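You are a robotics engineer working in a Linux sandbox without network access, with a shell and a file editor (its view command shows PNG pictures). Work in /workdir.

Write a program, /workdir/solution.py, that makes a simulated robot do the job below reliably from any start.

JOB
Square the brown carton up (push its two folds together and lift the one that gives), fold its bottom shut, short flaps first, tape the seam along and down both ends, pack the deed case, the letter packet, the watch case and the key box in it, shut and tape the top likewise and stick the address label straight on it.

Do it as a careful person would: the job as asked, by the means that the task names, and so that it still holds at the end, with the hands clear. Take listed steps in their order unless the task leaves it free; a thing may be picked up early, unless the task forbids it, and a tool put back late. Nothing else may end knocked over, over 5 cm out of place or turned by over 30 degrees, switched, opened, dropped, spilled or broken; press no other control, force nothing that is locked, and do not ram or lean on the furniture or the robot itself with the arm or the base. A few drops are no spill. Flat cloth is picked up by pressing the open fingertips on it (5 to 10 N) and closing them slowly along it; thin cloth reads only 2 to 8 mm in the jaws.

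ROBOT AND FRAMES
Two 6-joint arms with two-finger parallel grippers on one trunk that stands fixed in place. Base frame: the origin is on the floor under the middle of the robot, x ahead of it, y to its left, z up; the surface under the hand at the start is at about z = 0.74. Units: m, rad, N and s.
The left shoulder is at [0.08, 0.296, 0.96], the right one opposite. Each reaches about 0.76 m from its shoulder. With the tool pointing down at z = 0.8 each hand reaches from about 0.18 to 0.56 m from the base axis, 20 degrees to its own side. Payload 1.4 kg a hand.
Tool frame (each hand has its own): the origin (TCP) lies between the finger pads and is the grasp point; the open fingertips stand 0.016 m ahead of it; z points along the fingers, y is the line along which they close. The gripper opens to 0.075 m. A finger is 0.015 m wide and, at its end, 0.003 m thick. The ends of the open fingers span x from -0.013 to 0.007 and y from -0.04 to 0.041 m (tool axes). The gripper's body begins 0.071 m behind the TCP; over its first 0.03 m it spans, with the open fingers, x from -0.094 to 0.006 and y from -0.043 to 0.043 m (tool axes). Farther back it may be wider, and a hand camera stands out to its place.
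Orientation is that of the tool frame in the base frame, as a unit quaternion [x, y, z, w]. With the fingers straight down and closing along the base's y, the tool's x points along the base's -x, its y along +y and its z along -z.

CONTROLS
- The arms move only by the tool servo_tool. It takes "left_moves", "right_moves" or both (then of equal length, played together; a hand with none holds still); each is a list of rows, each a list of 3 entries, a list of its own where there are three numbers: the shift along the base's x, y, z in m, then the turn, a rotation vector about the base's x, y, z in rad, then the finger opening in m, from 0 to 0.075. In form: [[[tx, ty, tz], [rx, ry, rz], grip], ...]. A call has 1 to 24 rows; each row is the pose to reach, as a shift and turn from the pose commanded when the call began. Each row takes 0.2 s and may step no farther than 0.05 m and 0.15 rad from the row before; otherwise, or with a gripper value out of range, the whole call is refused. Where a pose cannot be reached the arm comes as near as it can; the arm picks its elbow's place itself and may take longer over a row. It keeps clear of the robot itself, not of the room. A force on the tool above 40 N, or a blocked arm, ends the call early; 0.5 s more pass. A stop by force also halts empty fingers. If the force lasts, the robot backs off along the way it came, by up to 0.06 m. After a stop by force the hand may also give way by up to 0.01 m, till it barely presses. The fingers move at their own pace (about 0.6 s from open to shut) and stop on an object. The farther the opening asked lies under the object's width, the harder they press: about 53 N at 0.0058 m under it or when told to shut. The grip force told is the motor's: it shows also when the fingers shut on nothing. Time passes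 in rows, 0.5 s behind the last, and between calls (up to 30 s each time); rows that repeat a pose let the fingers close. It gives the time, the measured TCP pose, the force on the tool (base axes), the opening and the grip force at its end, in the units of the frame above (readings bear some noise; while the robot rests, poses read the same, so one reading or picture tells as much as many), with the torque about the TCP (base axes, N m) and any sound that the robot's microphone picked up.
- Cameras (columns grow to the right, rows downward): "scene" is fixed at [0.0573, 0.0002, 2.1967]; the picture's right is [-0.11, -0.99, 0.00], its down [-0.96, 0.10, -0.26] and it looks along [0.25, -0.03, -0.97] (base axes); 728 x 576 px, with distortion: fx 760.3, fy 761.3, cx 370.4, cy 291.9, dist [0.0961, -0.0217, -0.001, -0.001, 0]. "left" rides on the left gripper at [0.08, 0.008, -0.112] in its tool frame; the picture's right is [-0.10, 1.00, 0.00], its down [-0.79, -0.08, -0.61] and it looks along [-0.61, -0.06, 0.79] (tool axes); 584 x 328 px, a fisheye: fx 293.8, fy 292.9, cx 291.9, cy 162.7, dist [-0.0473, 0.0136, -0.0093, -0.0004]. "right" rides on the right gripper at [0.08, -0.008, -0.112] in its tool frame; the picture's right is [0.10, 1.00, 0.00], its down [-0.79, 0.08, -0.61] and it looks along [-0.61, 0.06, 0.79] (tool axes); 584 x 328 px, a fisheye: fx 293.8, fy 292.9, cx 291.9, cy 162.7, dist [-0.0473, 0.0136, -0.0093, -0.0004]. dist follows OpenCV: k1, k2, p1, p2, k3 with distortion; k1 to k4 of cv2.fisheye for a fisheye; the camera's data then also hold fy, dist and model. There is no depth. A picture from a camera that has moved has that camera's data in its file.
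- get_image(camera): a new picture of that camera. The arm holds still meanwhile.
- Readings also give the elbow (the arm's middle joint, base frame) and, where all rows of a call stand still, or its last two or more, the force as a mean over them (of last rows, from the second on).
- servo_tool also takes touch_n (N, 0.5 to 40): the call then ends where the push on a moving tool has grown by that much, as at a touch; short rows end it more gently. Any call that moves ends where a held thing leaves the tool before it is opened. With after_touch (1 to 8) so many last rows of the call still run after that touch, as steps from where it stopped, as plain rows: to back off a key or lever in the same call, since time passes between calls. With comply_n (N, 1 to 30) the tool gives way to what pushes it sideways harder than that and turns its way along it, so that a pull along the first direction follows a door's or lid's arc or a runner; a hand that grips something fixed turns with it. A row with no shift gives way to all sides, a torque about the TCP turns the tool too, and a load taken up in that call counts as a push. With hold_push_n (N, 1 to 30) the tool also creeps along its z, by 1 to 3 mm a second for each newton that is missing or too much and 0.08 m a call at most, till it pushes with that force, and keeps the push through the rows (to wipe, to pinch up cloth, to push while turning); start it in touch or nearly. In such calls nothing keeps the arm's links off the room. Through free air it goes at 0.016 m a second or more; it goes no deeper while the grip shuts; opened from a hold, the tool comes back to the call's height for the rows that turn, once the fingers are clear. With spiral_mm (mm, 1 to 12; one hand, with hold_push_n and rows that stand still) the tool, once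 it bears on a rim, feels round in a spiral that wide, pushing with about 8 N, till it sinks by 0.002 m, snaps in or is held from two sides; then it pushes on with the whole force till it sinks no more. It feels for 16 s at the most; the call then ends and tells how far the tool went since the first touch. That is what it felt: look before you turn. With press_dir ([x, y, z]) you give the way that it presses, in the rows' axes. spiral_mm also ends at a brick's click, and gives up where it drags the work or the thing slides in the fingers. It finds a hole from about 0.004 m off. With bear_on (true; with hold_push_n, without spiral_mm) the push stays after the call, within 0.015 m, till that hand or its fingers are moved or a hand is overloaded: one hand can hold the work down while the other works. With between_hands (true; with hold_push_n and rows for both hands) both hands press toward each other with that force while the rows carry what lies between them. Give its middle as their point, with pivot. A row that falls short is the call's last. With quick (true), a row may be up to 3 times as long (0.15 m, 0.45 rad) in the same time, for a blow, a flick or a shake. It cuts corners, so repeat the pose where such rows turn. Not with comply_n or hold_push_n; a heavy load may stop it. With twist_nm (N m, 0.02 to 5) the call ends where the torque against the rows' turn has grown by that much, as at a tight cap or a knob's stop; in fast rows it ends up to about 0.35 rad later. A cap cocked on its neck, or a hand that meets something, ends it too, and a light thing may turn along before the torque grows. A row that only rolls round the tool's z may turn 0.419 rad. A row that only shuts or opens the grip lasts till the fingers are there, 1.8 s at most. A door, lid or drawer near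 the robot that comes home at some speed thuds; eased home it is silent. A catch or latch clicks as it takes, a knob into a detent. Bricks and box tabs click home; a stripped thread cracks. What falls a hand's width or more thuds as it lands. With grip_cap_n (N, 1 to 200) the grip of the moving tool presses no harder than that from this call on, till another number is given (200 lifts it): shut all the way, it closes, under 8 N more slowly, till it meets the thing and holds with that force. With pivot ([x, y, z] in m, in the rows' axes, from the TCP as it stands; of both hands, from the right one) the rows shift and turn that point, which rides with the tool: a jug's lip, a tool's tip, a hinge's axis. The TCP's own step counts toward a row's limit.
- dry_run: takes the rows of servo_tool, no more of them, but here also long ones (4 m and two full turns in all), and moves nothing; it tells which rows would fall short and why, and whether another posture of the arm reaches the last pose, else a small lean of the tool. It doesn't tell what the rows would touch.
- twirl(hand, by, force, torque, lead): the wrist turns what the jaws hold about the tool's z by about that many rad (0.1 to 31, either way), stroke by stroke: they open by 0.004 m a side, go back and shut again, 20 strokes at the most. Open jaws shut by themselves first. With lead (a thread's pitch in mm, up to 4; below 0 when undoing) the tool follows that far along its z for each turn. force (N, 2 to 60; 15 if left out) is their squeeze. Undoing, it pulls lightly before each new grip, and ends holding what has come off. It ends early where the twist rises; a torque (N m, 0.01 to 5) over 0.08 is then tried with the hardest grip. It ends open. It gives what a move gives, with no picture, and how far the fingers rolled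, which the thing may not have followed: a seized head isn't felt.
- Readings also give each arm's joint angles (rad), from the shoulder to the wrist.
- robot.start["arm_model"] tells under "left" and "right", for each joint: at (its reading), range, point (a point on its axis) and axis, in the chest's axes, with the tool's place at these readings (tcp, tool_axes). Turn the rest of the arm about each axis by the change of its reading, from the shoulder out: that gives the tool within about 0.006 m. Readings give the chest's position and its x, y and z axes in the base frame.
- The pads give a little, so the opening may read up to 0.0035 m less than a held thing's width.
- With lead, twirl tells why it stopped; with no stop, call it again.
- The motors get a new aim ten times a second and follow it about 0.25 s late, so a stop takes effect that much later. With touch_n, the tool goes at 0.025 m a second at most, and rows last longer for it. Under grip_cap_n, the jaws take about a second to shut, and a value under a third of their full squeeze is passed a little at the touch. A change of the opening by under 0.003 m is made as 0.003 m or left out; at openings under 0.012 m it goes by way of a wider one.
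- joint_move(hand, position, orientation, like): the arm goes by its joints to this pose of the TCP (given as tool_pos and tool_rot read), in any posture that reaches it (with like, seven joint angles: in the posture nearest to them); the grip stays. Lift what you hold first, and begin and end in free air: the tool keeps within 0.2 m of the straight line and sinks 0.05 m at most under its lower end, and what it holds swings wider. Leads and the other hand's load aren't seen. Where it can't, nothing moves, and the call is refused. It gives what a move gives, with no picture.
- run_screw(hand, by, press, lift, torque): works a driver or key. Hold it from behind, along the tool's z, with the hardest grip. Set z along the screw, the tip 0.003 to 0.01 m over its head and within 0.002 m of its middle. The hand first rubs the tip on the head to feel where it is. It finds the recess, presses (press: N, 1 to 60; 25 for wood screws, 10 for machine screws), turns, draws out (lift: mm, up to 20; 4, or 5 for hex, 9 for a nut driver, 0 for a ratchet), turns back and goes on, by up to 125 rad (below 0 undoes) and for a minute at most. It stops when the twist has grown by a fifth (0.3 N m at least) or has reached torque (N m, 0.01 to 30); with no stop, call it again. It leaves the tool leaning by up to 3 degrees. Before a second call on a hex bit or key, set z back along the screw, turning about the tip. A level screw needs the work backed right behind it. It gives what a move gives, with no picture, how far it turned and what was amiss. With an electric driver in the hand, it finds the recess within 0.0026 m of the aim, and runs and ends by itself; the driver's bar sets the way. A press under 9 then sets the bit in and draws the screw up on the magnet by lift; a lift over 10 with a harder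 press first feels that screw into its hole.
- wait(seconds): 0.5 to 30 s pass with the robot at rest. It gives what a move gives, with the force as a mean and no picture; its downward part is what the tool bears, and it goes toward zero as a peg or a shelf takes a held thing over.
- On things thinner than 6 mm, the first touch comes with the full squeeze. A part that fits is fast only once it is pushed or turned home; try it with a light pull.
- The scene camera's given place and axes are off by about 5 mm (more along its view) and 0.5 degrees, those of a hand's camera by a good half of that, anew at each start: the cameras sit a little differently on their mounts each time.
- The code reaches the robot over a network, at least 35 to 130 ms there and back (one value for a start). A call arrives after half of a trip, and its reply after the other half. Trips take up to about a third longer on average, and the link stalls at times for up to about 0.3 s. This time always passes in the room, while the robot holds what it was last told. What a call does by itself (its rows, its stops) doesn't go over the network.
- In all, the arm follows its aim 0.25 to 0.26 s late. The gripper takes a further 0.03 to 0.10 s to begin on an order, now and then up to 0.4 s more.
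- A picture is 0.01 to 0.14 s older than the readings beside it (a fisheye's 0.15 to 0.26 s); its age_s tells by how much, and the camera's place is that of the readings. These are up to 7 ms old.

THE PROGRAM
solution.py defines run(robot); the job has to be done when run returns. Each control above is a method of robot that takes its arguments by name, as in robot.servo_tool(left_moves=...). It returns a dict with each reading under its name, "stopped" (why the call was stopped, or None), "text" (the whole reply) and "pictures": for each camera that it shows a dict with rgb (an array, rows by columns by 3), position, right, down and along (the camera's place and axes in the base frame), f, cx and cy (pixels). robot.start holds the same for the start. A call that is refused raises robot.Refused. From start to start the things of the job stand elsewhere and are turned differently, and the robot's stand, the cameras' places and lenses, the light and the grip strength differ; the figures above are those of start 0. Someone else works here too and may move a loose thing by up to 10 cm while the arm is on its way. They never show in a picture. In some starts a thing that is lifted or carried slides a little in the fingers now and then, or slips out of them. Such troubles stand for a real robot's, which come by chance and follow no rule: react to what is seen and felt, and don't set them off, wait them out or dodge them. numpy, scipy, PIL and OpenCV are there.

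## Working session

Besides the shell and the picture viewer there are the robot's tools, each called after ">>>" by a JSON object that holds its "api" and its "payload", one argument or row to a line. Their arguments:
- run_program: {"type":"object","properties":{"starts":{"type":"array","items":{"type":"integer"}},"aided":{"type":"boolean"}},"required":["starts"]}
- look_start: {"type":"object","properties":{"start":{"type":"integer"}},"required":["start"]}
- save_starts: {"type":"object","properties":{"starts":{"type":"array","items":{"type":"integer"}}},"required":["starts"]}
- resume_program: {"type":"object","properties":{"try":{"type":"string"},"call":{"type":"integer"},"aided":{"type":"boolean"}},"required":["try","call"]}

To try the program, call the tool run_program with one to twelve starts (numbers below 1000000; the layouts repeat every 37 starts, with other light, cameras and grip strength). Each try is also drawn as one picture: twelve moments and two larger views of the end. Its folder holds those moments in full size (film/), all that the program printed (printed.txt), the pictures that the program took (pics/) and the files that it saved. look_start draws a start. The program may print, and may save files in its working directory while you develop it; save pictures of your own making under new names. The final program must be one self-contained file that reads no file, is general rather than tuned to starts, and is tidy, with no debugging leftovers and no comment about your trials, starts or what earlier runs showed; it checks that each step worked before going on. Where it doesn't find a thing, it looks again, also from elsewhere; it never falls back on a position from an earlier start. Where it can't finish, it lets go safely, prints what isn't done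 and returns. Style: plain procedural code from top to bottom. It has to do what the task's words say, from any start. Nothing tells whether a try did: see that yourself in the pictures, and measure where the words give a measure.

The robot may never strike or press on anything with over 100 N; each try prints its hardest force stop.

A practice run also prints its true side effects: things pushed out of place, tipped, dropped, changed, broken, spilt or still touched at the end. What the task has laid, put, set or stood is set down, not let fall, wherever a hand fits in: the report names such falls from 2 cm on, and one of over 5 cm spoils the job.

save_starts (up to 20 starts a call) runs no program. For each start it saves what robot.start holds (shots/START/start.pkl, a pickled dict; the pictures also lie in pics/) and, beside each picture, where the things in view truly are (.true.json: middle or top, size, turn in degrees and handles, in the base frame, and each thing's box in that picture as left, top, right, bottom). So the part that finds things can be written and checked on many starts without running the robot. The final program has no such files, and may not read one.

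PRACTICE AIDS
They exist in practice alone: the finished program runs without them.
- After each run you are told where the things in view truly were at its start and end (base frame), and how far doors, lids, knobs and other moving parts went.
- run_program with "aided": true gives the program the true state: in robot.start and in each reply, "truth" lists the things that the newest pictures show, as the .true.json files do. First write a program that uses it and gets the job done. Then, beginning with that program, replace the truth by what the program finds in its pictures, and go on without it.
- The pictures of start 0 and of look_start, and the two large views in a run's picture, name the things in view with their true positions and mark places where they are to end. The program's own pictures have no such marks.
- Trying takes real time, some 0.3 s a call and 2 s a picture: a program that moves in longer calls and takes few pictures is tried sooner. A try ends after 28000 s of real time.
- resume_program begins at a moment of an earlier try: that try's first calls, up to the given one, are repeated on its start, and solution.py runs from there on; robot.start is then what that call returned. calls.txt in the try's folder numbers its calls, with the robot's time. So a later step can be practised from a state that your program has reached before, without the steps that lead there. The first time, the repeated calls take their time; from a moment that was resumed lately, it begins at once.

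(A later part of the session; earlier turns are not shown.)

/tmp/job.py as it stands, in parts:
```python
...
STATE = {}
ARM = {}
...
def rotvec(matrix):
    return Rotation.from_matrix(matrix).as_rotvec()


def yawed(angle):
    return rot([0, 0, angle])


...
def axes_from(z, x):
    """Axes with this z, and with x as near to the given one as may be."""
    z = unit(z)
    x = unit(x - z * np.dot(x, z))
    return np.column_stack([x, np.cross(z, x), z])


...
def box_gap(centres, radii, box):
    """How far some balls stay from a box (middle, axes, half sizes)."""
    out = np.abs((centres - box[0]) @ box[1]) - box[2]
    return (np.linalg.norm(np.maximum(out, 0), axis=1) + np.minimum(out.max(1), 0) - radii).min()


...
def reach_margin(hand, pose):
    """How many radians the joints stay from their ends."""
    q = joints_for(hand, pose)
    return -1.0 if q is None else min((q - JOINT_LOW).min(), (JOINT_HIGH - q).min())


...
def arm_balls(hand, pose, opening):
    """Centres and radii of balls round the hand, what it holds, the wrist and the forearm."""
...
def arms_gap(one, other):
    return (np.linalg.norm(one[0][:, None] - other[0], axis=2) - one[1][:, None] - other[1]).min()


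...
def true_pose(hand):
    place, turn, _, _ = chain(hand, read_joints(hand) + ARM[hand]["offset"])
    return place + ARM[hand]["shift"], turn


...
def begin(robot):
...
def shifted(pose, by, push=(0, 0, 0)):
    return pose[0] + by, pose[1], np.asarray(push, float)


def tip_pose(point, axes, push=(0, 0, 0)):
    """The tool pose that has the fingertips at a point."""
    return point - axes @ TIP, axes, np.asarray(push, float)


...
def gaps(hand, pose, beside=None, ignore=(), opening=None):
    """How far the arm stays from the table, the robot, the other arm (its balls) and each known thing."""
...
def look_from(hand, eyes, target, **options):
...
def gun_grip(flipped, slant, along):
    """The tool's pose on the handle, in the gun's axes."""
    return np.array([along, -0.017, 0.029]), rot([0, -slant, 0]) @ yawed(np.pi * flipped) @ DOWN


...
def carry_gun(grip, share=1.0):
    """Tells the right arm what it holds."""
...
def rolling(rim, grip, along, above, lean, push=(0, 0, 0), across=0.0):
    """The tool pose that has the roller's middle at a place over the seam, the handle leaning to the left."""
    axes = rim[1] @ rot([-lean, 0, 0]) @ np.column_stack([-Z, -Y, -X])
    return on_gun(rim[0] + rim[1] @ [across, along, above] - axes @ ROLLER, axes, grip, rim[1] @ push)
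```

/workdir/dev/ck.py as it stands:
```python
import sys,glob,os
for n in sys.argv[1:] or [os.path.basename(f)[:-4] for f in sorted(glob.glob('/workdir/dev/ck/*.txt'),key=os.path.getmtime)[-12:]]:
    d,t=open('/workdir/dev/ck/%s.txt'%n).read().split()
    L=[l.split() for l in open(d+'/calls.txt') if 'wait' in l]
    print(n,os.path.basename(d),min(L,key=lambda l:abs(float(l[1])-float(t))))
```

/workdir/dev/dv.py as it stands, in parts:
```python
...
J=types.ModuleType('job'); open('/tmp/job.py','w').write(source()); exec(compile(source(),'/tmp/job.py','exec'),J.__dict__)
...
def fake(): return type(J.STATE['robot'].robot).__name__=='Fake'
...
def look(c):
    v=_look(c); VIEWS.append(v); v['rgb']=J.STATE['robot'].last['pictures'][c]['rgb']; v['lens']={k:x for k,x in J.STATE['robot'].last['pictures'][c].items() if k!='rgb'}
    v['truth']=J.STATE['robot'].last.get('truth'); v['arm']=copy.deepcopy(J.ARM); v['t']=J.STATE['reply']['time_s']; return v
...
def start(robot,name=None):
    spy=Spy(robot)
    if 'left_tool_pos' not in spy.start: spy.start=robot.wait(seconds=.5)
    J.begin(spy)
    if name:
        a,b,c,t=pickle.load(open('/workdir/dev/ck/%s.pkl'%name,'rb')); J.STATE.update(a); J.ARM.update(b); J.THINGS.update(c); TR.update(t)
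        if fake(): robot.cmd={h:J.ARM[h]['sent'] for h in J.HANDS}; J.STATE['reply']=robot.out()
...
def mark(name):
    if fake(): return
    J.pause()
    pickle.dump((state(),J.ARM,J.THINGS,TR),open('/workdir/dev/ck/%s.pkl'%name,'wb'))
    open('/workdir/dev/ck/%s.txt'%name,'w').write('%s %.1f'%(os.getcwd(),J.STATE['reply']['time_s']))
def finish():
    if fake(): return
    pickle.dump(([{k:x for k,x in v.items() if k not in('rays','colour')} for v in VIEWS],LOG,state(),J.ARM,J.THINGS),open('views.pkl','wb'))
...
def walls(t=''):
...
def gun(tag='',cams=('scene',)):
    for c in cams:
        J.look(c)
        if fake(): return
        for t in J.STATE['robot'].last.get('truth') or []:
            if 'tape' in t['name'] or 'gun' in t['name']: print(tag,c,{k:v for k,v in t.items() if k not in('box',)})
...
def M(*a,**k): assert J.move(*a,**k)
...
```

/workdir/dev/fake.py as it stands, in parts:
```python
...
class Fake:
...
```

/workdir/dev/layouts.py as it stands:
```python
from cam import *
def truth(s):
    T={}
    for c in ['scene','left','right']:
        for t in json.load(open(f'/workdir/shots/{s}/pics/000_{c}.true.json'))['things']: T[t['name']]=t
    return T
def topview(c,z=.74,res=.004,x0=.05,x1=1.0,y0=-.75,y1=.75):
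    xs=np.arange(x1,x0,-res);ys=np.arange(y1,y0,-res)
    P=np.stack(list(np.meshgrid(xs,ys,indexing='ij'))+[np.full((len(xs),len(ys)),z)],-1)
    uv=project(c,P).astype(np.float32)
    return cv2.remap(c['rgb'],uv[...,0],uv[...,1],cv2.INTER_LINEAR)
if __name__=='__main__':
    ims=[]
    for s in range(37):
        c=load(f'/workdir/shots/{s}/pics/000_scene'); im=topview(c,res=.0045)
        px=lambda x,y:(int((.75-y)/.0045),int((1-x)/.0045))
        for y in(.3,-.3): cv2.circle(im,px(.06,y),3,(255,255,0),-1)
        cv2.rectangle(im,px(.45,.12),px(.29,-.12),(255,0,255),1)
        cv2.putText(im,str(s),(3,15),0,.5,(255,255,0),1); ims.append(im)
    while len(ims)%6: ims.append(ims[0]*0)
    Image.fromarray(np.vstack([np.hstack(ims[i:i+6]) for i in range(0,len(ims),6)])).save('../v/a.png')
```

>>> {"api": "resume_program", "payload": {
  "try": "057_start19",
  "call": 158,
  "aided": true
}}

```text
start 19: the program ran to its end; ended at 295 s after 34 calls; force stops 0; side effects: cp carton left is still touched; cp carton front bottom is still touched; cp gun is still touched; picture: runs/061_start19/film.png
truly, at the start (base frame, m): brown carton middle [0.45, 0.122, 0.742], turned -94.0 degrees; deed case middle [0.489, -0.445, 0.758], turned 113.0 degrees; brown carton inside top [0.405, 0.125, 0.823], turned -94.0 degrees; letter packet middle [0.308, 0.481, 0.752], turned 110.0 degrees; watch case middle [0.425, 0.538, 0.756], turned -101.0 degrees; key box middle [0.429, 0.348, 0.753], turned 77.0 degrees; address label middle [0.54, 0.38, 0.815], turned -90.0 degrees; brown carton back bottom flap middle [0.348, -0.031, 0.751], turned to 0.0 degrees (shut 90.0, open 0.0); brown carton front bottom flap middle [0.359, 0.128, 0.742],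 turned to 0.0 degrees (shut 90.0, open 0.0); brown carton back wall middle [0.439, -0.037, 0.751], turned to 178.0 degrees (shut 90.0, open 0.0); brown carton left bottom flap middle [0.365, 0.168, 0.748], turned to 0.0 degrees (shut 90.0, open 0.0); brown carton left wall middle [0.453, 0.162, 0.748], turned to 2.0 degrees (shut 90.0, open 0.0); label feeder middle [0.566, 0.38, 0.777], turned -90.0 degrees; brown carton back top flap middle [0.53, -0.043, 0.751], turned to 0.0 degrees (shut 90.0, open 0.0); brown carton left top flap middle [0.54, 0.157, 0.748], turned to 0.0 degrees (shut 90.0, open 0.0); brown carton front top flap middle [0.541, 0.116, 0.742], turned to 0.0 degrees (shut 90.0, open 0.0)
truly, at the end (base frame, m): brown carton middle [0.339, 0.109, 0.871], turned -96.0 degrees; deed case middle [0.489, -0.445, 0.758], turned 113.0 degrees; brown carton inside top [0.42, 0.1, 0.916], turned -96.0 degrees; letter packet middle [0.308, 0.481, 0.752], turned 110.0 degrees; watch case middle [0.425, 0.538, 0.756], turned -101.0 degrees; key box middle [0.429, 0.348, 0.753], turned 77.0 degrees; address label middle [0.54, 0.38, 0.815], turned -90.0 degrees; brown carton left bottom flap middle [0.429, 0.181, 0.918], turned to 89.8 degrees (shut 90.0, open 0.0); red tape gun middle [0.429, 0.107, 1.084], turned -73.0 degrees; brown carton left wall middle [0.433, 0.222, 0.871], turned to 90.0 degrees (shut 90.0, open 0.0); brown carton front bottom flap middle [0.379, 0.105, 0.922], turned to 89.8 degrees (shut 90.0, open 0.0); brown carton left top flap middle [0.433, 0.222, 0.784], turned to -0.1 degrees (shut 90.0, open 0.0); brown carton back bottom flap middle [0.461, 0.096, 0.922], turned to 90.1 degrees (shut 90.0, open 0.0); brown carton back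 wall middle [0.502, 0.092, 0.871], turned to 90.0 degrees (shut 90.0, open 0.0); brown carton front top flap middle [0.339, 0.109, 0.78], turned to 0.5 degrees (shut 90.0, open 0.0); brown carton right bottom flap middle [0.411, 0.02, 0.918], turned to 89.8 degrees (shut 90.0, open 0.0)
truly, parts that move: brown carton back bottom flap turns from 90 (shut) to 0 (open) degrees: 0 at the start, 0 to 90.3 on the way, 90.1 at the end; brown carton front bottom flap turns from 90 (shut) to 0 (open) degrees: 0 at the start, 0 to 90.3 on the way, 89.8 at the end; brown carton back wall turns from 90 (shut) to 0 (open) degrees: 178 at the start, 89.5 to 178 on the way, 90 at the end; brown carton left bottom flap turns from 90 (shut) to 0 (open) degrees: 0 at the start, 0 to 90 on the way, 89.8 at the end; brown carton left wall turns from 90 (shut) to 0 (open) degrees: 2 at the start, 2 to 90.5 on the way, 90 at the end; brown carton back top flap turns from 90 (shut) to 0 (open) degrees: 0 at the start, 0 to 14.8 on the way, 14.8 at the end; brown carton left top flap turns from 90 (shut) to 0 (open) degrees: 0 at the start, -0.1 to 0 on the way, -0.1 at the end; brown carton front top flap turns from 90 (shut) to 0 (open) degrees: 0 at the start, 0 to 5.7 on the way, 0.5 at the end
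 r t240 [ 0.309 -0.421  0.769] err [-0.6  0.4  0.4] [0.3 0.1 0.3] F [-1.2, -1.2, 3.5] w 0.0217
slid t246 [-2.3, 4.6, 18.3] [1.1, -0.5, -5.2] a [90.4] l[0.431, 0.091, 0.87] r[0.422, -0.152, 0.87] lb 90 rb 90 fb 90 bb 90 bt 15
slid t250 [-1.1, -0.4, 14.8] [0.2, -0.3, -5.2] a [90.4] l[0.422, 0.091, 0.871] b[0.499, -0.032, 0.871] lb 90 rb 90 fb 90 bb 90 ft 5
[ 0.415 -0.035  0.924] [0. 0. 0.]
 r t258 [ 0.421 -0.204  1.059] err [ 0.7 -2.8  2.2] [-0.5 -0.4 -0.8] F [-1.8, -2.1, -4.0] w 0.0217
 r t258 [ 0.42  -0.205  1.06 ] err [ 0.5 -3.1  3.3] [-0.3 -0.5 -0.8] F [-0.3, -2.1, -4.5] w 0.0217
   NOTE t264 heard: rip
   NOTE t268 heard: rip, rip
 r t268 [ 0.415 -0.09   1.086] err [ -5.1 -41.4 -34.8] [-22.4   8.3  -8.4] F [0.1, -11.7, 0.9] w 0.0221
   NOTE t278 heard: rip, rip
   NOTE t282 heard: rip
 r t282 [0.42  0.214 1.082] err [ 0.2 -1.5  5.5] [-0.8 -0.3 -0.1] F [-0.1, -4.6, -3.0] w 0.0217
   NOTE t285 heard: rip
-0.01 r t285 [0.421 0.215 1.073] err [ 1.  -0.6 14.6] [-4.1 -1.   0.4] F [-0.6, 1.4, 3.1] w 0.0217
   WARN {('r', 'arm'): (-0.007, 3, 4)}
   NOTE t287 heard: rip
-0.025 r t287 [0.42  0.214 1.066] err [ 0.2  0.9 22. ] [-6.8 -1.9  1.3] F [-0.4, 2.1, 8.7] w 0.0217
   WARN {('r', 'arm'): (-0.014, 4, 7)}
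-0.05 r t289 [0.419 0.212 1.059] err [-1.   2.9 40.6] [-7.6 -3.9  2.2] F [-3.1, -3.2, 16.8] w 0.0217
   WARN {('r', 'arm'): (-0.01, 0, 12)}
0.6 r t292 [0.42  0.176 1.077] err [-0.4  6.1 33.9] [-11.6  -4.4   3.4] F [-0.6, 2.2, 15.4] w 0.0223
0.35 r t295 [0.42  0.129 1.104] err [ 0.1  3.  47.1] [-5.4 -6.2  3. ] F [-0.6, -1.7, 19.8] w 0.0229
 t295 [-0.2, 3.1, 1.2] [-0.6, -1.7, 19.8] a [90.0] l[0.433, 0.222, 0.871] b[0.502, 0.092, 0.871] lb 90 rb 90 fb 90 bb 90
```

```bash
cd /workdir; python dev/sheet.py last left 3 1.4 120,0,470,240 1:; python dev/ck.py | tail -3
```

```text
/workdir/runs/061_start19 6 (1467, 672)
wall19 061_start19 ['168', '255.9', 's', 'wait']
half19 061_start19 ['173', '269.4', 's', 'wait']
edge19 061_start19 ['181', '283.4', 's', 'wait']
```

View /workdir/v/a.png

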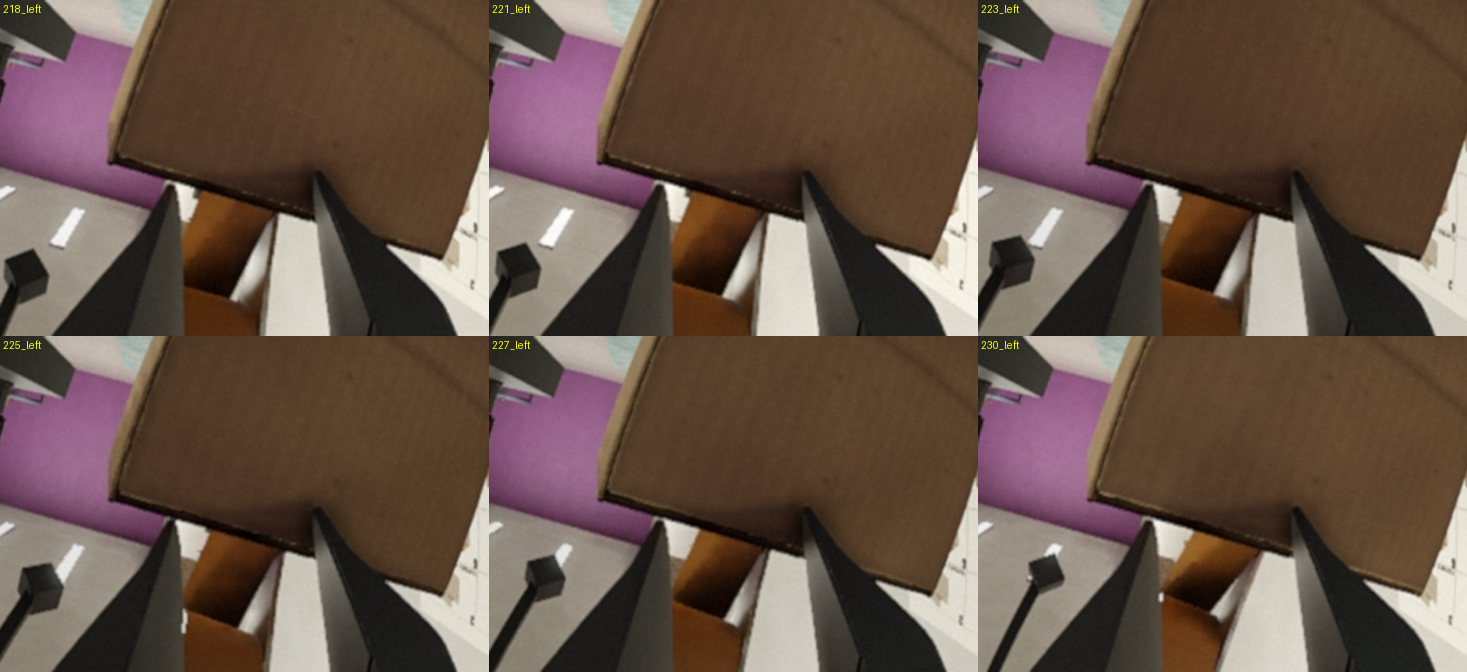

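```bash
cd /workdir; cat >> dev/dv.py <<'E'

def roller(tag,rim):
    if fake(): return
    p,A=J.true_pose(R); r=(p+A@J.ARM[R]['point']-rim[0])@rim[1]; a=J.ARM[R]['aim']; w=(a[0]+a[1]@J.ARM[R]['point']-rim[0])@rim[1]; rp=J.STATE['reply']
    print(tag,'t%.0f'%rp['time_s'],'roller',(r*1000).round(0),'err',((r-w)*1000).round(1),'rot',deg(J.rotvec(A@a[1].T)).round(1),'F',rp['right_force'],rp['right_ft_torque'])
E
cat > solution.py <<'E'
import sys; sys.path.insert(0,'/workdir/dev')
from dv import *
def run(robot):
    start(robot,'wall19')
    try:
        g=J.gun_grip(1,-.1,-.04); rim=J.STATE['rim']
        G=lambda s,dz,al,F=(0,0,0):J.rolling(rim,g,s,dz,al,F)
        gun('x',[R,'scene']); roller('free',rim)
        M({R:[G(-.135,-.05,.0),G(-.135,-.05,.0,.7*Y)]},.005); roller('wall.7',rim)
        M({R:[G(-.135,-.035,.0,.7*Y)]},.005); roller('up.7',rim)
        M({R:[G(-.135,-.035,.0,1.5*Y),G(-.135,-.02,.0,1.5*Y)]},.005); roller('up1.5',rim)
        M({R:[G(-.135,-.02,.0,2.5*Y),G(-.135,-.005,.0,2.5*Y)]},.005); roller('up2.5',rim)
        M({R:[G(-.135,.004,0),G(-.135,.022,.1),G(-.118,.022,.1),G(-.118,.012,.1,-2*Z)]},.005); roller('on',rim)
        s=-.118
        for F in (2,4,8,14,2):
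            M({R:[G(s,.012,.1,-F*Z),G(s+.03,.012,.1,-F*Z)]},.005); s+=.03; roller('F%d'%F,rim)
        walls(); mark('half19')
    except (J.Trouble,AssertionError) as e: print(e); walls('end')
    finally: finish()
E
python dev/fake.py 19
```

```text
time 19.8
```

>>> {"api": "resume_program", "payload": {
  "try": "061_start19",
  "call": 168,
  "aided": true
}}

```text
start 19: the program ran to its end; ended at 278 s after 14 calls; force stops 0; side effects: cp carton back bottom is still touched; cp carton front bottom is still touched; cp gun is still touched; picture: runs/062_start19/film.png
truly, at the start (base frame, m): brown carton middle [0.45, 0.122, 0.742], turned -94.0 degrees; deed case middle [0.489, -0.445, 0.758], turned 113.0 degrees; brown carton inside top [0.405, 0.125, 0.823], turned -94.0 degrees; letter packet middle [0.308, 0.481, 0.752], turned 110.0 degrees; watch case middle [0.425, 0.538, 0.756], turned -101.0 degrees; key box middle [0.429, 0.348, 0.753], turned 77.0 degrees; address label middle [0.54, 0.38, 0.815], turned -90.0 degrees; brown carton back bottom flap middle [0.348, -0.031, 0.751], turned to 0.0 degrees (shut 90.0, open 0.0); brown carton front bottom flap middle [0.359, 0.128, 0.742], turned to 0.0 degrees (shut 90.0, open 0.0); brown carton back wall middle [0.439, -0.037, 0.751], turned to 178.0 degrees (shut 90.0, open 0.0); brown carton left bottom flap middle [0.365, 0.168, 0.748], turned to 0.0 degrees (shut 90.0, open 0.0); brown carton left wall middle [0.453, 0.162, 0.748], turned to 2.0 degrees (shut 90.0, open 0.0); label feeder middle [0.566, 0.38, 0.777], turned -90.0 degrees; brown carton back top flap middle [0.53, -0.043, 0.751], turned to 0.0 degrees (shut 90.0, open 0.0); brown carton left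 top flap middle [0.54, 0.157, 0.748], turned to 0.0 degrees (shut 90.0, open 0.0); brown carton front top flap middle [0.541, 0.116, 0.742], turned to 0.0 degrees (shut 90.0, open 0.0)
truly, at the end (base frame, m): brown carton middle [0.336, -0.028, 0.871], turned -92.0 degrees; deed case middle [0.489, -0.445, 0.758], turned 113.0 degrees; brown carton inside top [0.418, -0.031, 0.916], turned -92.0 degrees; letter packet middle [0.308, 0.481, 0.752], turned 110.0 degrees; watch case middle [0.425, 0.538, 0.756], turned -101.0 degrees; key box middle [0.429, 0.348, 0.753], turned 77.0 degrees; address label middle [0.54, 0.38, 0.815], turned -90.0 degrees; brown carton left bottom flap middle [0.421, 0.051, 0.918], turned to 90.0 degrees (shut 90.0, open 0.0); red tape gun middle [0.426, -0.029, 1.082], turned -87.0 degrees; brown carton left wall middle [0.422, 0.092, 0.871], turned to 90.4 degrees (shut 90.0, open 0.0); brown carton front bottom flap middle [0.377, -0.029, 0.922], turned to 90.3 degrees (shut 90.0, open 0.0); brown carton back bottom flap middle [0.459, -0.031, 0.921], turned to 90.3 degrees (shut 90.0, open 0.0); brown carton back wall middle [0.5, -0.032, 0.871], turned to 89.7 degrees (shut 90.0, open 0.0); brown carton left top flap middle [0.421, 0.092, 0.784], turned to 0.0 degrees (shut 90.0, open 0.0); brown carton right bottom flap middle [0.415, -0.111, 0.918], turned to 90.0 degrees (shut 90.0, open 0.0); brown carton front top flap middle [0.339, -0.028, 0.78], turned to 4.8 degrees (shut 90.0, open 0.0)
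truly, parts that move: brown carton back bottom flap turns from 90 (shut) to 0 (open) degrees: 0 at the start, 0 to 90.3 on the way, 90.3 at the end; brown carton front bottom flap turns from 90 (shut) to 0 (open) degrees: 0 at the start, 0 to 90.3 on the way, 90.3 at the end; brown carton back wall turns from 90 (shut) to 0 (open) degrees: 178 at the start, 89.5 to 178 on the way, 89.7 at the end; brown carton left bottom flap turns from 90 (shut) to 0 (open) degrees: 0 at the start, 0 to 90 on the way, 90 at the end; brown carton left wall turns from 90 (shut) to 0 (open) degrees: 2 at the start, 2 to 90.5 on the way, 90.4 at the end; brown carton back top flap turns from 90 (shut) to 0 (open) degrees: 0 at the start, 0 to 0 on the way, 0 at the end; brown carton left top flap turns from 90 (shut) to 0 (open) degrees: 0 at the start, 0 to 0 on the way, 0 at the end; brown carton front top flap turns from 90 (shut) to 0 (open) degrees: 0 at the start, -0.3 to 5.5 on the way, 4.8 at the end
x right {'name': 'red tape gun', 'centre': [0.43, -0.234, 1.024], 'size': [0.307, 0.125, 0.058], 'yaw': 17.0, 'tilt': 91, 'foot_top_z': [0.869, 1.178], 'handles': [[0.428, -0.217, 1.117]]}
x scene {'name': 'red tape gun', 'centre': [0.43, -0.234, 1.024], 'size': [0.307, 0.125, 0.058], 'yaw': 17.0, 'tilt': 91, 'foot_top_z': [0.869, 1.178], 'handles': [[0.428, -0.217, 1.117]]}
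free t256 roller [   2. -158.  -46.] err [2.2 1.7 4. ] rot [ 0.3 -0.7  0.1] F [1.0, -0.3, -3.2] [0.14, 0.01, -0.02]
wall.7 t258 roller [   2. -140.  -48.] err [ 2.4 -4.5  2.3] rot [-0.6 -0.4 -0.7] F [0.4, -2.8, -4.6] [-0.17, 0.0, -0.01]
up.7 t259 roller [   2. -140.  -35.] err [ 2.4 -4.8  0.3] rot [-0.6 -0.2 -0.8] F [0.9, -1.9, -5.4] [-0.17, -0.02, -0.05]
up1.5 t261 roller [   3. -140.  -19.] err [ 2.7 -4.5  1. ] rot [-0.6 -0.4 -0.6] F [0.7, -3.1, -4.6] [-0.32, -0.02, -0.01]
up2.5 t262 roller [   6. -129.    3.] err [6.  6.1 8. ] rot [ 1.7 -1.5  0. ] F [-1.3, -2.5, -3.4] [-0.22, 0.01, -0.03]
on t266 roller [  -5. -121.    7.] err [-4.8 -2.9 -5.3] rot [-1.   1.3 -0.1] F [0.3, -0.6, -4.2] [0.12, 0.05, 0.01]
F2 t268 roller [ -3. -92.   7.] err [-2.8 -3.9 -4.6] rot [-1.   0.9 -0.1] F [-1.0, -0.9, -4.9] [0.14, -0.01, 0.02]
F4 t270 roller [ -4. -64.   7.] err [-3.8 -5.5 -5.1] rot [-1.4  1.1 -0. ] F [-0.7, -1.3, -2.0] [0.12, -0.03, -0.02]
   NOTE t272 heard: rip, rip
F8 t272 roller [ -5. -39.   5.] err [ -5.  -11.2  -7.4] rot [-2.7  1.3 -0.7] F [-0.5, -1.3, 2.3] [0.01, -0.06, -0.02]
   NOTE t274 heard: rip
F14 t274 roller [ -4. -21.   3.] err [ -4.5 -22.5  -9. ] rot [-5.2  1.7 -1.1] F [-2.3, -1.7, 9.5] [-0.18, -0.11, -0.06]
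   NOTE t276 heard: rip
F2 t276 roller [-2. 28.  9.] err [-2.1 -3.6 -2.8] rot [-0.9  0.6  0. ] F [0.2, -0.1, -3.1] [0.12, -0.01, 0.04]
 t276 [0.2, -0.6, 15.5] [0.2, -0.1, -3.1] a [90.4] l[0.422, 0.092, 0.871] b[0.5, -0.032, 0.871] lb 90 rb 90 fb 90 bb 90 ft 5
```

```bash
cd /workdir; cat > /tmp/s.py <<'E'
import sys; sys.path.insert(0,'/workdir/dev')
from dv import *
import fake as F
J.begin(F.Fake(19))
import itertools
for beta,cx,cy,yaw in ((-.1,.415,-.035,0),(0,.44,-.05,6)):
  g=J.gun_grip(1,beta,-.04); J.carry_gun(g)
  for zt in (.9245,.847):
    rim=(np.array([cx,cy,zt]),J.yawed(rad(yaw)))
    GP=[J.rolling(rim,g,*a) for a in ((-.02,.012,.1),(.05,.012,.1),(.12,.012,.3),(.135,.012,.85),(.135,-.05,.85))]
    GB=[J.arm_balls(R,p,.022) for p in GP]; box=(rim[0]-.051*Z,rim[1],np.array([.083,.123,.051]))
    print(beta,cx,cy,yaw,zt,np.round([J.reach_margin(R,p) for p in GP],1),np.round([J.gaps(R,p)[:2].min() for p in GP],3))
    for x,y in itertools.product((-.065,.055,.068),(.1,.06,0)):
     res=[]
     for az,tilt,roll in itertools.product(np.arange(0,6.28,.2),(.3,.5,.7,.9,1.1),np.arange(8)*np.pi/4):
        o=np.array([np.cos(az),np.sin(az),0]); A=rim[1]@J.axes_from(-Z*np.cos(tilt)-o*np.sin(tilt),o)@J.yawed(roll)
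        p=J.tip_pose(rim[0]+rim[1]@[x,y,0],A); m=J.reach_margin(L,p)
        if m<.15: continue
        B=J.arm_balls(L,p,0)
        if J.box_gap(B[0][6:],B[1][6:],box)<0 or J.box_gap(*B,J.MOUNTING_PLATE)<.005: continue
        res.append((round(min(J.arms_gap(B,b) for b in GB),3),round(deg(az)),tilt,round(deg(roll)),round(m,2)))
     print('   ',x,y,[tuple(map(float,r)) for r in sorted(res)[::-1][:3]])
E
python /tmp/s.py
```

```text
-0.1 0.415 -0.035 0 0.9245 [0.7 0.5 0.4 0.4 0.4] [0.155 0.155 0.157 0.15  0.094]
    -0.065 0.1 [(-0.034, 138.0, 1.1, 270.0, 0.29), (-0.038, 160.0, 0.7, 315.0, 0.8), (-0.038, 126.0, 0.7, 45.0, 0.79)]
    -0.065 0.06 [(-0.038, 126.0, 0.7, 270.0, 0.79), (-0.04, 103.0, 0.9, 0.0, 0.87), (-0.04, 92.0, 0.9, 45.0, 0.49)]
    -0.065 0 [(-0.036, 92.0, 1.1, 0.0, 0.72), (-0.038, 160.0, 1.1, 135.0, 0.19), (-0.039, 115.0, 0.9, 315.0, 0.92)]
    0.055 0.1 [(-0.039, 183.0, 1.1, 45.0, 0.79), (-0.041, 160.0, 0.9, 45.0, 1.0), (-0.041, 149.0, 0.9, 45.0, 0.95)]
    0.055 0.06 [(-0.036, 126.0, 0.9, 90.0, 0.24), (-0.038, 160.0, 0.9, 270.0, 0.34), (-0.038, 160.0, 0.9, 90.0, 0.78)]
    0.055 0 [(-0.046, 69.0, 1.1, 0.0, 0.19), (-0.047, 160.0, 0.9, 270.0, 0.25), (-0.047, 160.0, 0.9, 90.0, 0.85)]
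    0.068 0.1 [(-0.04, 172.0, 0.9, 270.0, 0.23), (-0.041, 195.0, 1.1, 90.0, 0.61), (-0.041, 172.0, 1.1, 45.0, 0.92)]
    0.068 0.06 [(-0.035, 172.0, 0.9, 270.0, 0.16), (-0.036, 138.0, 0.9, 90.0, 0.41), (-0.041, 160.0, 1.1, 45.0, 0.94)]
    0.068 0 [(-0.041, 80.0, 0.9, 315.0, 0.27), (-0.042, 80.0, 0.7, 225.0, 0.25), (-0.044, 160.0, 0.9, 90.0, 0.84)]
-0.1 0.415 -0.035 0 0.847 [0.4 0.4 0.4 0.4 0.4] [0.106 0.106 0.108 0.079 0.028]
    -0.065 0.1 [(-0.038, 160.0, 0.7, 315.0, 0.6), (-0.038, 126.0, 0.7, 45.0, 0.6), (-0.038, 115.0, 0.7, 45.0, 0.62)]
    -0.065 0.06 [(-0.037, 80.0, 0.3, 315.0, 0.68), (-0.039, 115.0, 0.5, 225.0, 0.25), (-0.04, 126.0, 0.7, 270.0, 0.67)]
    -0.065 0 [(-0.032, 92.0, 1.1, 0.0, 0.72), (-0.033, 115.0, 0.9, 270.0, 0.72), (-0.035, 103.0, 1.1, 315.0, 0.73)]
    0.055 0.1 [(-0.022, 80.0, 0.9, 0.0, 0.64), (-0.022, 80.0, 0.7, 0.0, 0.62), (-0.023, 115.0, 0.7, 315.0, 1.05)]
    0.055 0.06 [(-0.022, 92.0, 0.9, 0.0, 0.73), (-0.023, 115.0, 0.7, 270.0, 1.07), (-0.029, 103.0, 0.7, 270.0, 0.96)]
    0.055 0 [(-0.037, 80.0, 1.1, 0.0, 0.49), (-0.038, 115.0, 1.1, 270.0, 0.87), (-0.038, 115.0, 0.3, 270.0, 0.55)]
    0.068 0.1 [(-0.012, 92.0, 0.9, 0.0, 0.69), (-0.013, 92.0, 0.7, 0.0, 0.83), (-0.015, 92.0, 0.5, 180.0, 0.16)]
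    0.068 0.06 [(-0.02, 92.0, 0.9, 0.0, 0.72), (-0.026, 103.0, 0.9, 0.0, 0.84), (-0.029, 92.0, 1.1, 315.0, 0.52)]
    0.068 0 [(-0.027, 69.0, 1.1, 0.0, 0.37), (-0.035, 80.0, 1.1, 45.0, 0.2), (-0.035, 80.0, 0.9, 270.0, 0.49)]
0 0.44 -0.05 6 0.9245 [0.9 0.7 0.6 0.4 0.4] [0.178 0.173 0.168 0.153 0.115]
    -0.065 0.1 [(-0.034, 149.0, 0.5, 270.0, 0.3), (-0.034, 138.0, 1.1, 270.0, 0.34), (-0.035, 160.0, 1.1, 135.0, 0.18)]
    -0.065 0.06 [(-0.031, 160.0, 1.1, 135.0, 0.22), (-0.038, 103.0, 0.9, 0.0, 0.92), (-0.04, 126.0, 0.7, 270.0, 0.66)]
    -0.065 0 [(-0.036, 103.0, 0.9, 0.0, 1.09), (-0.038, 126.0, 0.7, 270.0, 0.57), (-0.039, 115.0, 0.7, 270.0, 0.77)]
    0.055 0.1 [(-0.037, 80.0, 0.9, 180.0, 0.31), (-0.038, 183.0, 0.9, 315.0, 0.67), (-0.038, 172.0, 0.7, 135.0, 0.29)]
    0.055 0.06 [(-0.039, 172.0, 0.9, 315.0, 0.83), (-0.039, 149.0, 0.9, 45.0, 1.18), (-0.041, 183.0, 0.9, 90.0, 0.8)]
    0.055 0 [(-0.039, 160.0, 0.7, 135.0, 0.21), (-0.039, 149.0, 0.9, 90.0, 0.75), (-0.04, 172.0, 0.7, 135.0, 0.43)]
    0.068 0.1 [(-0.038, 172.0, 0.7, 135.0, 0.27), (-0.038, 160.0, 0.9, 45.0, 1.16), (-0.039, 103.0, 1.1, 315.0, 0.68)]
    0.068 0.06 [(-0.039, 149.0, 0.9, 45.0, 1.22), (-0.041, 160.0, 0.9, 45.0, 1.15), (-0.043, 172.0, 0.9, 90.0, 0.95)]
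    0.068 0 [(-0.04, 149.0, 0.9, 90.0, 0.73), (-0.042, 160.0, 0.9, 90.0, 0.91), (-0.043, 172.0, 0.7, 135.0, 0.41)]
0 0.44 -0.05 6 0.847 [0.7 0.7 0.6 0.4 0.4] [0.106 0.106 0.108 0.1   0.045]
    -0.065 0.1 [(-0.034, 149.0, 0.5, 270.0, 0.3), (-0.034, 138.0, 1.1, 270.0, 0.26), (-0.037, 149.0, 1.1, 90.0, 0.39)]
    -0.065 0.06 [(-0.038, 126.0, 0.7, 270.0, 0.66), (-0.04, 138.0, 1.1, 90.0, 0.44), (-0.04, 103.0, 0.9, 0.0, 0.77)]
    -0.065 0 [(-0.032, 115.0, 0.9, 315.0, 0.89), (-0.032, 92.0, 1.1, 0.0, 0.83), (-0.038, 103.0, 1.1, 315.0, 0.81)]
    0.055 0.1 [(-0.023, 115.0, 0.7, 315.0, 1.12), (-0.024, 115.0, 0.5, 270.0, 0.99), (-0.024, 92.0, 0.9, 0.0, 0.75)]
    0.055 0.06 [(-0.029, 103.0, 0.7, 270.0, 1.02), (-0.03, 115.0, 0.7, 270.0, 1.02), (-0.03, 92.0, 0.9, 0.0, 0.79)]
    0.055 0 [(-0.037, 80.0, 0.7, 270.0, 0.35), (-0.037, 69.0, 0.5, 180.0, 0.28), (-0.039, 115.0, 0.3, 270.0, 0.39)]
    0.068 0.1 [(-0.023, 103.0, 0.7, 0.0, 1.03), (-0.023, 92.0, 0.9, 0.0, 0.74), (-0.024, 92.0, 0.7, 0.0, 0.91)]
    0.068 0.06 [(-0.029, 103.0, 0.9, 0.0, 0.92), (-0.029, 80.0, 0.9, 45.0, 0.15), (-0.03, 126.0, 0.7, 270.0, 0.83)]
    0.068 0 [(-0.036, 69.0, 0.9, 0.0, 0.3), (-0.038, 126.0, 1.1, 90.0, 0.42), (-0.038, 80.0, 0.7, 225.0, 0.48)]
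```

```bash
cd /workdir; python dev/ck.py half19; cat > solution.py <<'E'
import sys; sys.path.insert(0,'/workdir/dev')
from dv import *
def run(robot):
    start(robot,'half19')
    try:
        g=J.gun_grip(1,-.1,-.04); rim=J.STATE['rim']
        G=lambda s,dz,al,F=(0,0,0):J.rolling(rim,g,s,dz,al,F)
        M({L:[J.shifted(J.ARM[L]['aim'],.01*Z),J.shifted(J.ARM[L]['aim'],.04*Z+.1*Y)]})
        J.look_from(L,[(.5,.38,.95),(.48,.42,.97)],rim[0]+[0,.12,-.03],raised=.25)
        M({R:[G(.032,.007,.1,-.5*Z),G(.075,.007,.1,-.5*Z)]},.005); roller('light',rim); M({R:[G(.075,.03,.1)]},.005); walls(); J.look(L)
        M({R:[G(.115,.03,.1),G(.115,.012,.1,-8*Z)]},.005); roller('hop',rim); M({R:[G(.115,.03,.1)]},.005); walls(); J.look(L); mark('edge19')
        M({R:[G(.15,.02,.85),G(.15,-.04,.85)]},.008); roller('down',rim); J.look(L)
        M({R:[G(.125,-.04,.85)]},.004); roller('touch',rim); J.look(L); walls()
        M({R:[G(.105,-.055,.85)]},.004); roller('shove',rim); J.look(L); walls()
        for al in (.4,0,-.4):
            M({R:[G(.16,-.0,al)]},.006,.06); roller(al,rim); J.look(L)
        walls()
    except (J.Trouble,AssertionError) as e: print(e); walls('end')
    finally: finish()
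E
python dev/fake.py 19
```

```text
half19 062_start19 ['182', '277.5', 's', 'wait']
   WARN {('r', 'arm'): (-0.056, 20, 30)}
   WARN {('r', 'arm'): (-0.053, 2, 7)}
   WARN {('r', 'arm'): (-0.054, 1, 7)}
   WARN {('r', 'arm'): (-0.04, 0, 16)}
time 32.0
```

```bash
cd /workdir; sed -i 's/\[(.5,.38,.95),(.48,.42,.97)\]/[(.45,.55,.95),(.43,.57,.97)]/' solution.py; python dev/fake.py 19
```

```text
   WARN {('r', 'arm'): (-0.056, 20, 30)}
   WARN {('r', 'arm'): (-0.053, 2, 7)}
   WARN {('r', 'arm'): (-0.054, 1, 7)}
   WARN {('r', 'arm'): (-0.04, 0, 16)}
time 32.0
```

>>> {"api": "resume_program", "payload": {
  "try": "062_start19",
  "call": 182,
  "aided": true
}}

```text
start 19: the program ran to its end; ended at 310 s after 26 calls; force stops 0; side effects: cp gun is still touched; picture: runs/063_start19/film.png
truly, at the start (base frame, m): brown carton middle [0.45, 0.122, 0.742], turned -94.0 degrees; deed case middle [0.489, -0.445, 0.758], turned 113.0 degrees; brown carton inside top [0.405, 0.125, 0.823], turned -94.0 degrees; letter packet middle [0.308, 0.481, 0.752], turned 110.0 degrees; watch case middle [0.425, 0.538, 0.756], turned -101.0 degrees; key box middle [0.429, 0.348, 0.753], turned 77.0 degrees; address label middle [0.54, 0.38, 0.815], turned -90.0 degrees; brown carton back bottom flap middle [0.348, -0.031, 0.751], turned to 0.0 degrees (shut 90.0, open 0.0); brown carton front bottom flap middle [0.359, 0.128, 0.742], turned to 0.0 degrees (shut 90.0, open 0.0); brown carton back wall middle [0.439, -0.037, 0.751], turned to 178.0 degrees (shut 90.0, open 0.0); brown carton left bottom flap middle [0.365, 0.168, 0.748], turned to 0.0 degrees (shut 90.0, open 0.0); brown carton left wall middle [0.453, 0.162, 0.748], turned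 to 2.0 degrees (shut 90.0, open 0.0); label feeder middle [0.566, 0.38, 0.777], turned -90.0 degrees; brown carton back top flap middle [0.53, -0.043, 0.751], turned to 0.0 degrees (shut 90.0, open 0.0); brown carton left top flap middle [0.54, 0.157, 0.748], turned to 0.0 degrees (shut 90.0, open 0.0); brown carton front top flap middle [0.541, 0.116, 0.742], turned to 0.0 degrees (shut 90.0, open 0.0)
truly, at the end (base frame, m): brown carton middle [0.337, -0.028, 0.871], turned -92.0 degrees; deed case middle [0.489, -0.445, 0.758], turned 113.0 degrees; brown carton inside top [0.419, -0.031, 0.916], turned -92.0 degrees; letter packet middle [0.308, 0.481, 0.752], turned 110.0 degrees; watch case middle [0.425, 0.538, 0.756], turned -101.0 degrees; key box middle [0.429, 0.348, 0.753], turned 77.0 degrees; address label middle [0.54, 0.38, 0.815], turned -90.0 degrees; red tape gun middle [0.425, 0.006, 1.107], turned 90.0 degrees; brown carton left wall middle [0.423, 0.092, 0.871], turned to 90.3 degrees (shut 90.0, open 0.0); brown carton left bottom flap middle [0.422, 0.051, 0.918], turned to 90.0 degrees (shut 90.0, open 0.0); brown carton left top flap middle [0.423, 0.092, 0.784], turned to 0.0 degrees (shut 90.0, open 0.0); brown carton front bottom flap middle [0.378, -0.029, 0.922], turned to 90.3 degrees (shut 90.0, open 0.0); brown carton back bottom flap middle [0.46, -0.031, 0.922], turned to 90.3 degrees (shut 90.0, open 0.0); brown carton back wall middle [0.501, -0.032, 0.871], turned to 89.7 degrees (shut 90.0, open 0.0); brown carton front top flap middle [0.338, -0.028, 0.78], turned to 1.9 degrees (shut 90.0, open 0.0); brown carton back top flap middle [0.499, -0.032, 0.78], turned to 2.1 degrees (shut 90.0, open 0.0)
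truly, parts that move: brown carton back bottom flap turns from 90 (shut) to 0 (open) degrees: 0 at the start, 0 to 90.3 on the way, 90.3 at the end; brown carton front bottom flap turns from 90 (shut) to 0 (open) degrees: 0 at the start, 0 to 90.3 on the way, 90.3 at the end; brown carton back wall turns from 90 (shut) to 0 (open) degrees: 178 at the start, 89.6 to 178 on the way, 89.7 at the end; brown carton left bottom flap turns from 90 (shut) to 0 (open) degrees: 0 at the start, 0 to 90 on the way, 90 at the end; brown carton left wall turns from 90 (shut) to 0 (open) degrees: 2 at the start, 2 to 90.4 on the way, 90.3 at the end; brown carton back top flap turns from 90 (shut) to 0 (open) degrees: 0 at the start, 0 to 2.1 on the way, 2.1 at the end; brown carton left top flap turns from 90 (shut) to 0 (open) degrees: 0 at the start, 0 to 0 on the way, 0 at the end; brown carton front top flap turns from 90 (shut) to 0 (open) degrees: 0 at the start, 0 to 5.5 on the way, 1.9 at the end
light t282 roller [ 1. 76.  9.] err [0.6 0.7 2.5] rot [ 0.2 -0.1 -0.1] F [0.0, -1.8, -4.7] [0.11, 0.0, -0.01]
 t284 [-0.4, 0.0, -0.6] [0.3, -0.5, -4.5] a [90.3] l[0.423, 0.092, 0.871] b[0.501, -0.032, 0.871] lb 90 rb 90 fb 90 bb 90 ft 2 bt 2
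   NOTE t287 heard: snap, rip
hop t287 roller [ -3. 107.   8.] err [-2.6 -8.4 -4.1] rot [-1.8  0.7 -0.5] F [-0.2, -1.2, 4.5] [0.05, 0.25, 0.02]
 t288 [-0.4, -0.5, -0.4] [0.9, 0.2, -4.0] a [90.3] l[0.423, 0.092, 0.871] b[0.501, -0.032, 0.871] lb 90 rb 90 fb 90 bb 90 ft 2
   WARN {('r', 'arm'): (-0.056, 20, 30)}
   NOTE t295 right hand out of reach, approached as far as the arm can: row 3 (row 3: the arm would meet the other arm; short by 0.007 m and 0.035 rad)
down t295 roller [-19.  96.  32.] err [-18.5 -53.8  72.2] rot [ 5.3  0.4 -9.3] F [-3.0, -20.6, 1.7] [-0.16, 0.34, 1.03]
   WARN {('r', 'arm'): (-0.053, 2, 7)}
touch t297 roller [ -5. 103.  25.] err [ -4.8 -21.6  64.8] rot [ 9.9 -0.7 -3.5] F [0.5, -4.3, 2.5] [0.18, 0.35, 0.29]
 t297 [-0.6, 6.4, -6.1] [0.5, -4.3, 2.5] a [90.3] l[0.423, 0.092, 0.871] b[0.501, -0.032, 0.871] lb 90 fb 90 bb 90 bt 2
   WARN {('r', 'arm'): (-0.054, 1, 7)}
shove t299 roller [  9. 114.  14.] err [ 9.1  8.6 68.6] rot [15.5 -2.8  1.1] F [2.1, 1.6, 6.4] [0.43, 0.5, -0.06]
 t299 [-1.4, -0.2, -9.3] [2.1, 1.6, 6.4] a [90.3] l[0.423, 0.092, 0.871] b[0.501, -0.032, 0.871] lb 90 fb 90 bb 90 ft 2 bt 2
   WARN {('r', 'arm'): (-0.04, 0, 16)}
0.4 t303 roller [ -1. 155.  67.] err [-0.6 -5.5 66.8] rot [ 9.5 -0.  -0.1] F [-1.1, -0.7, -4.4] [0.15, -0.01, -0.02]
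0 t306 roller [ -2. 155.  78.] err [-1.7 -4.8 78.3] rot [ 9.6  0.1 -0. ] F [0.1, 0.8, -3.7] [0.04, 0.03, 0.02]
   NOTE t310 heard: snap
-0.4 t310 roller [ -0. 150.  88.] err [-0.5 -9.8 88.5] rot [ 9.8  0.3 -0. ] F [0.6, 0.3, -2.7] [-0.11, 0.0, -0.02]
 t310 [-1.1, 0.5, -1.5] [0.6, 0.3, -2.7] a [90.3] l[0.423, 0.092, 0.871] b[0.501, -0.032, 0.871] lb 90 rb 90 fb 90 bb 90 ft 2
```

```bash
cd /workdir; python dev/sheet.py last left 4 2 200,0,390,190
```

```text
/workdir/runs/063_start19 8 (1520, 760)
```

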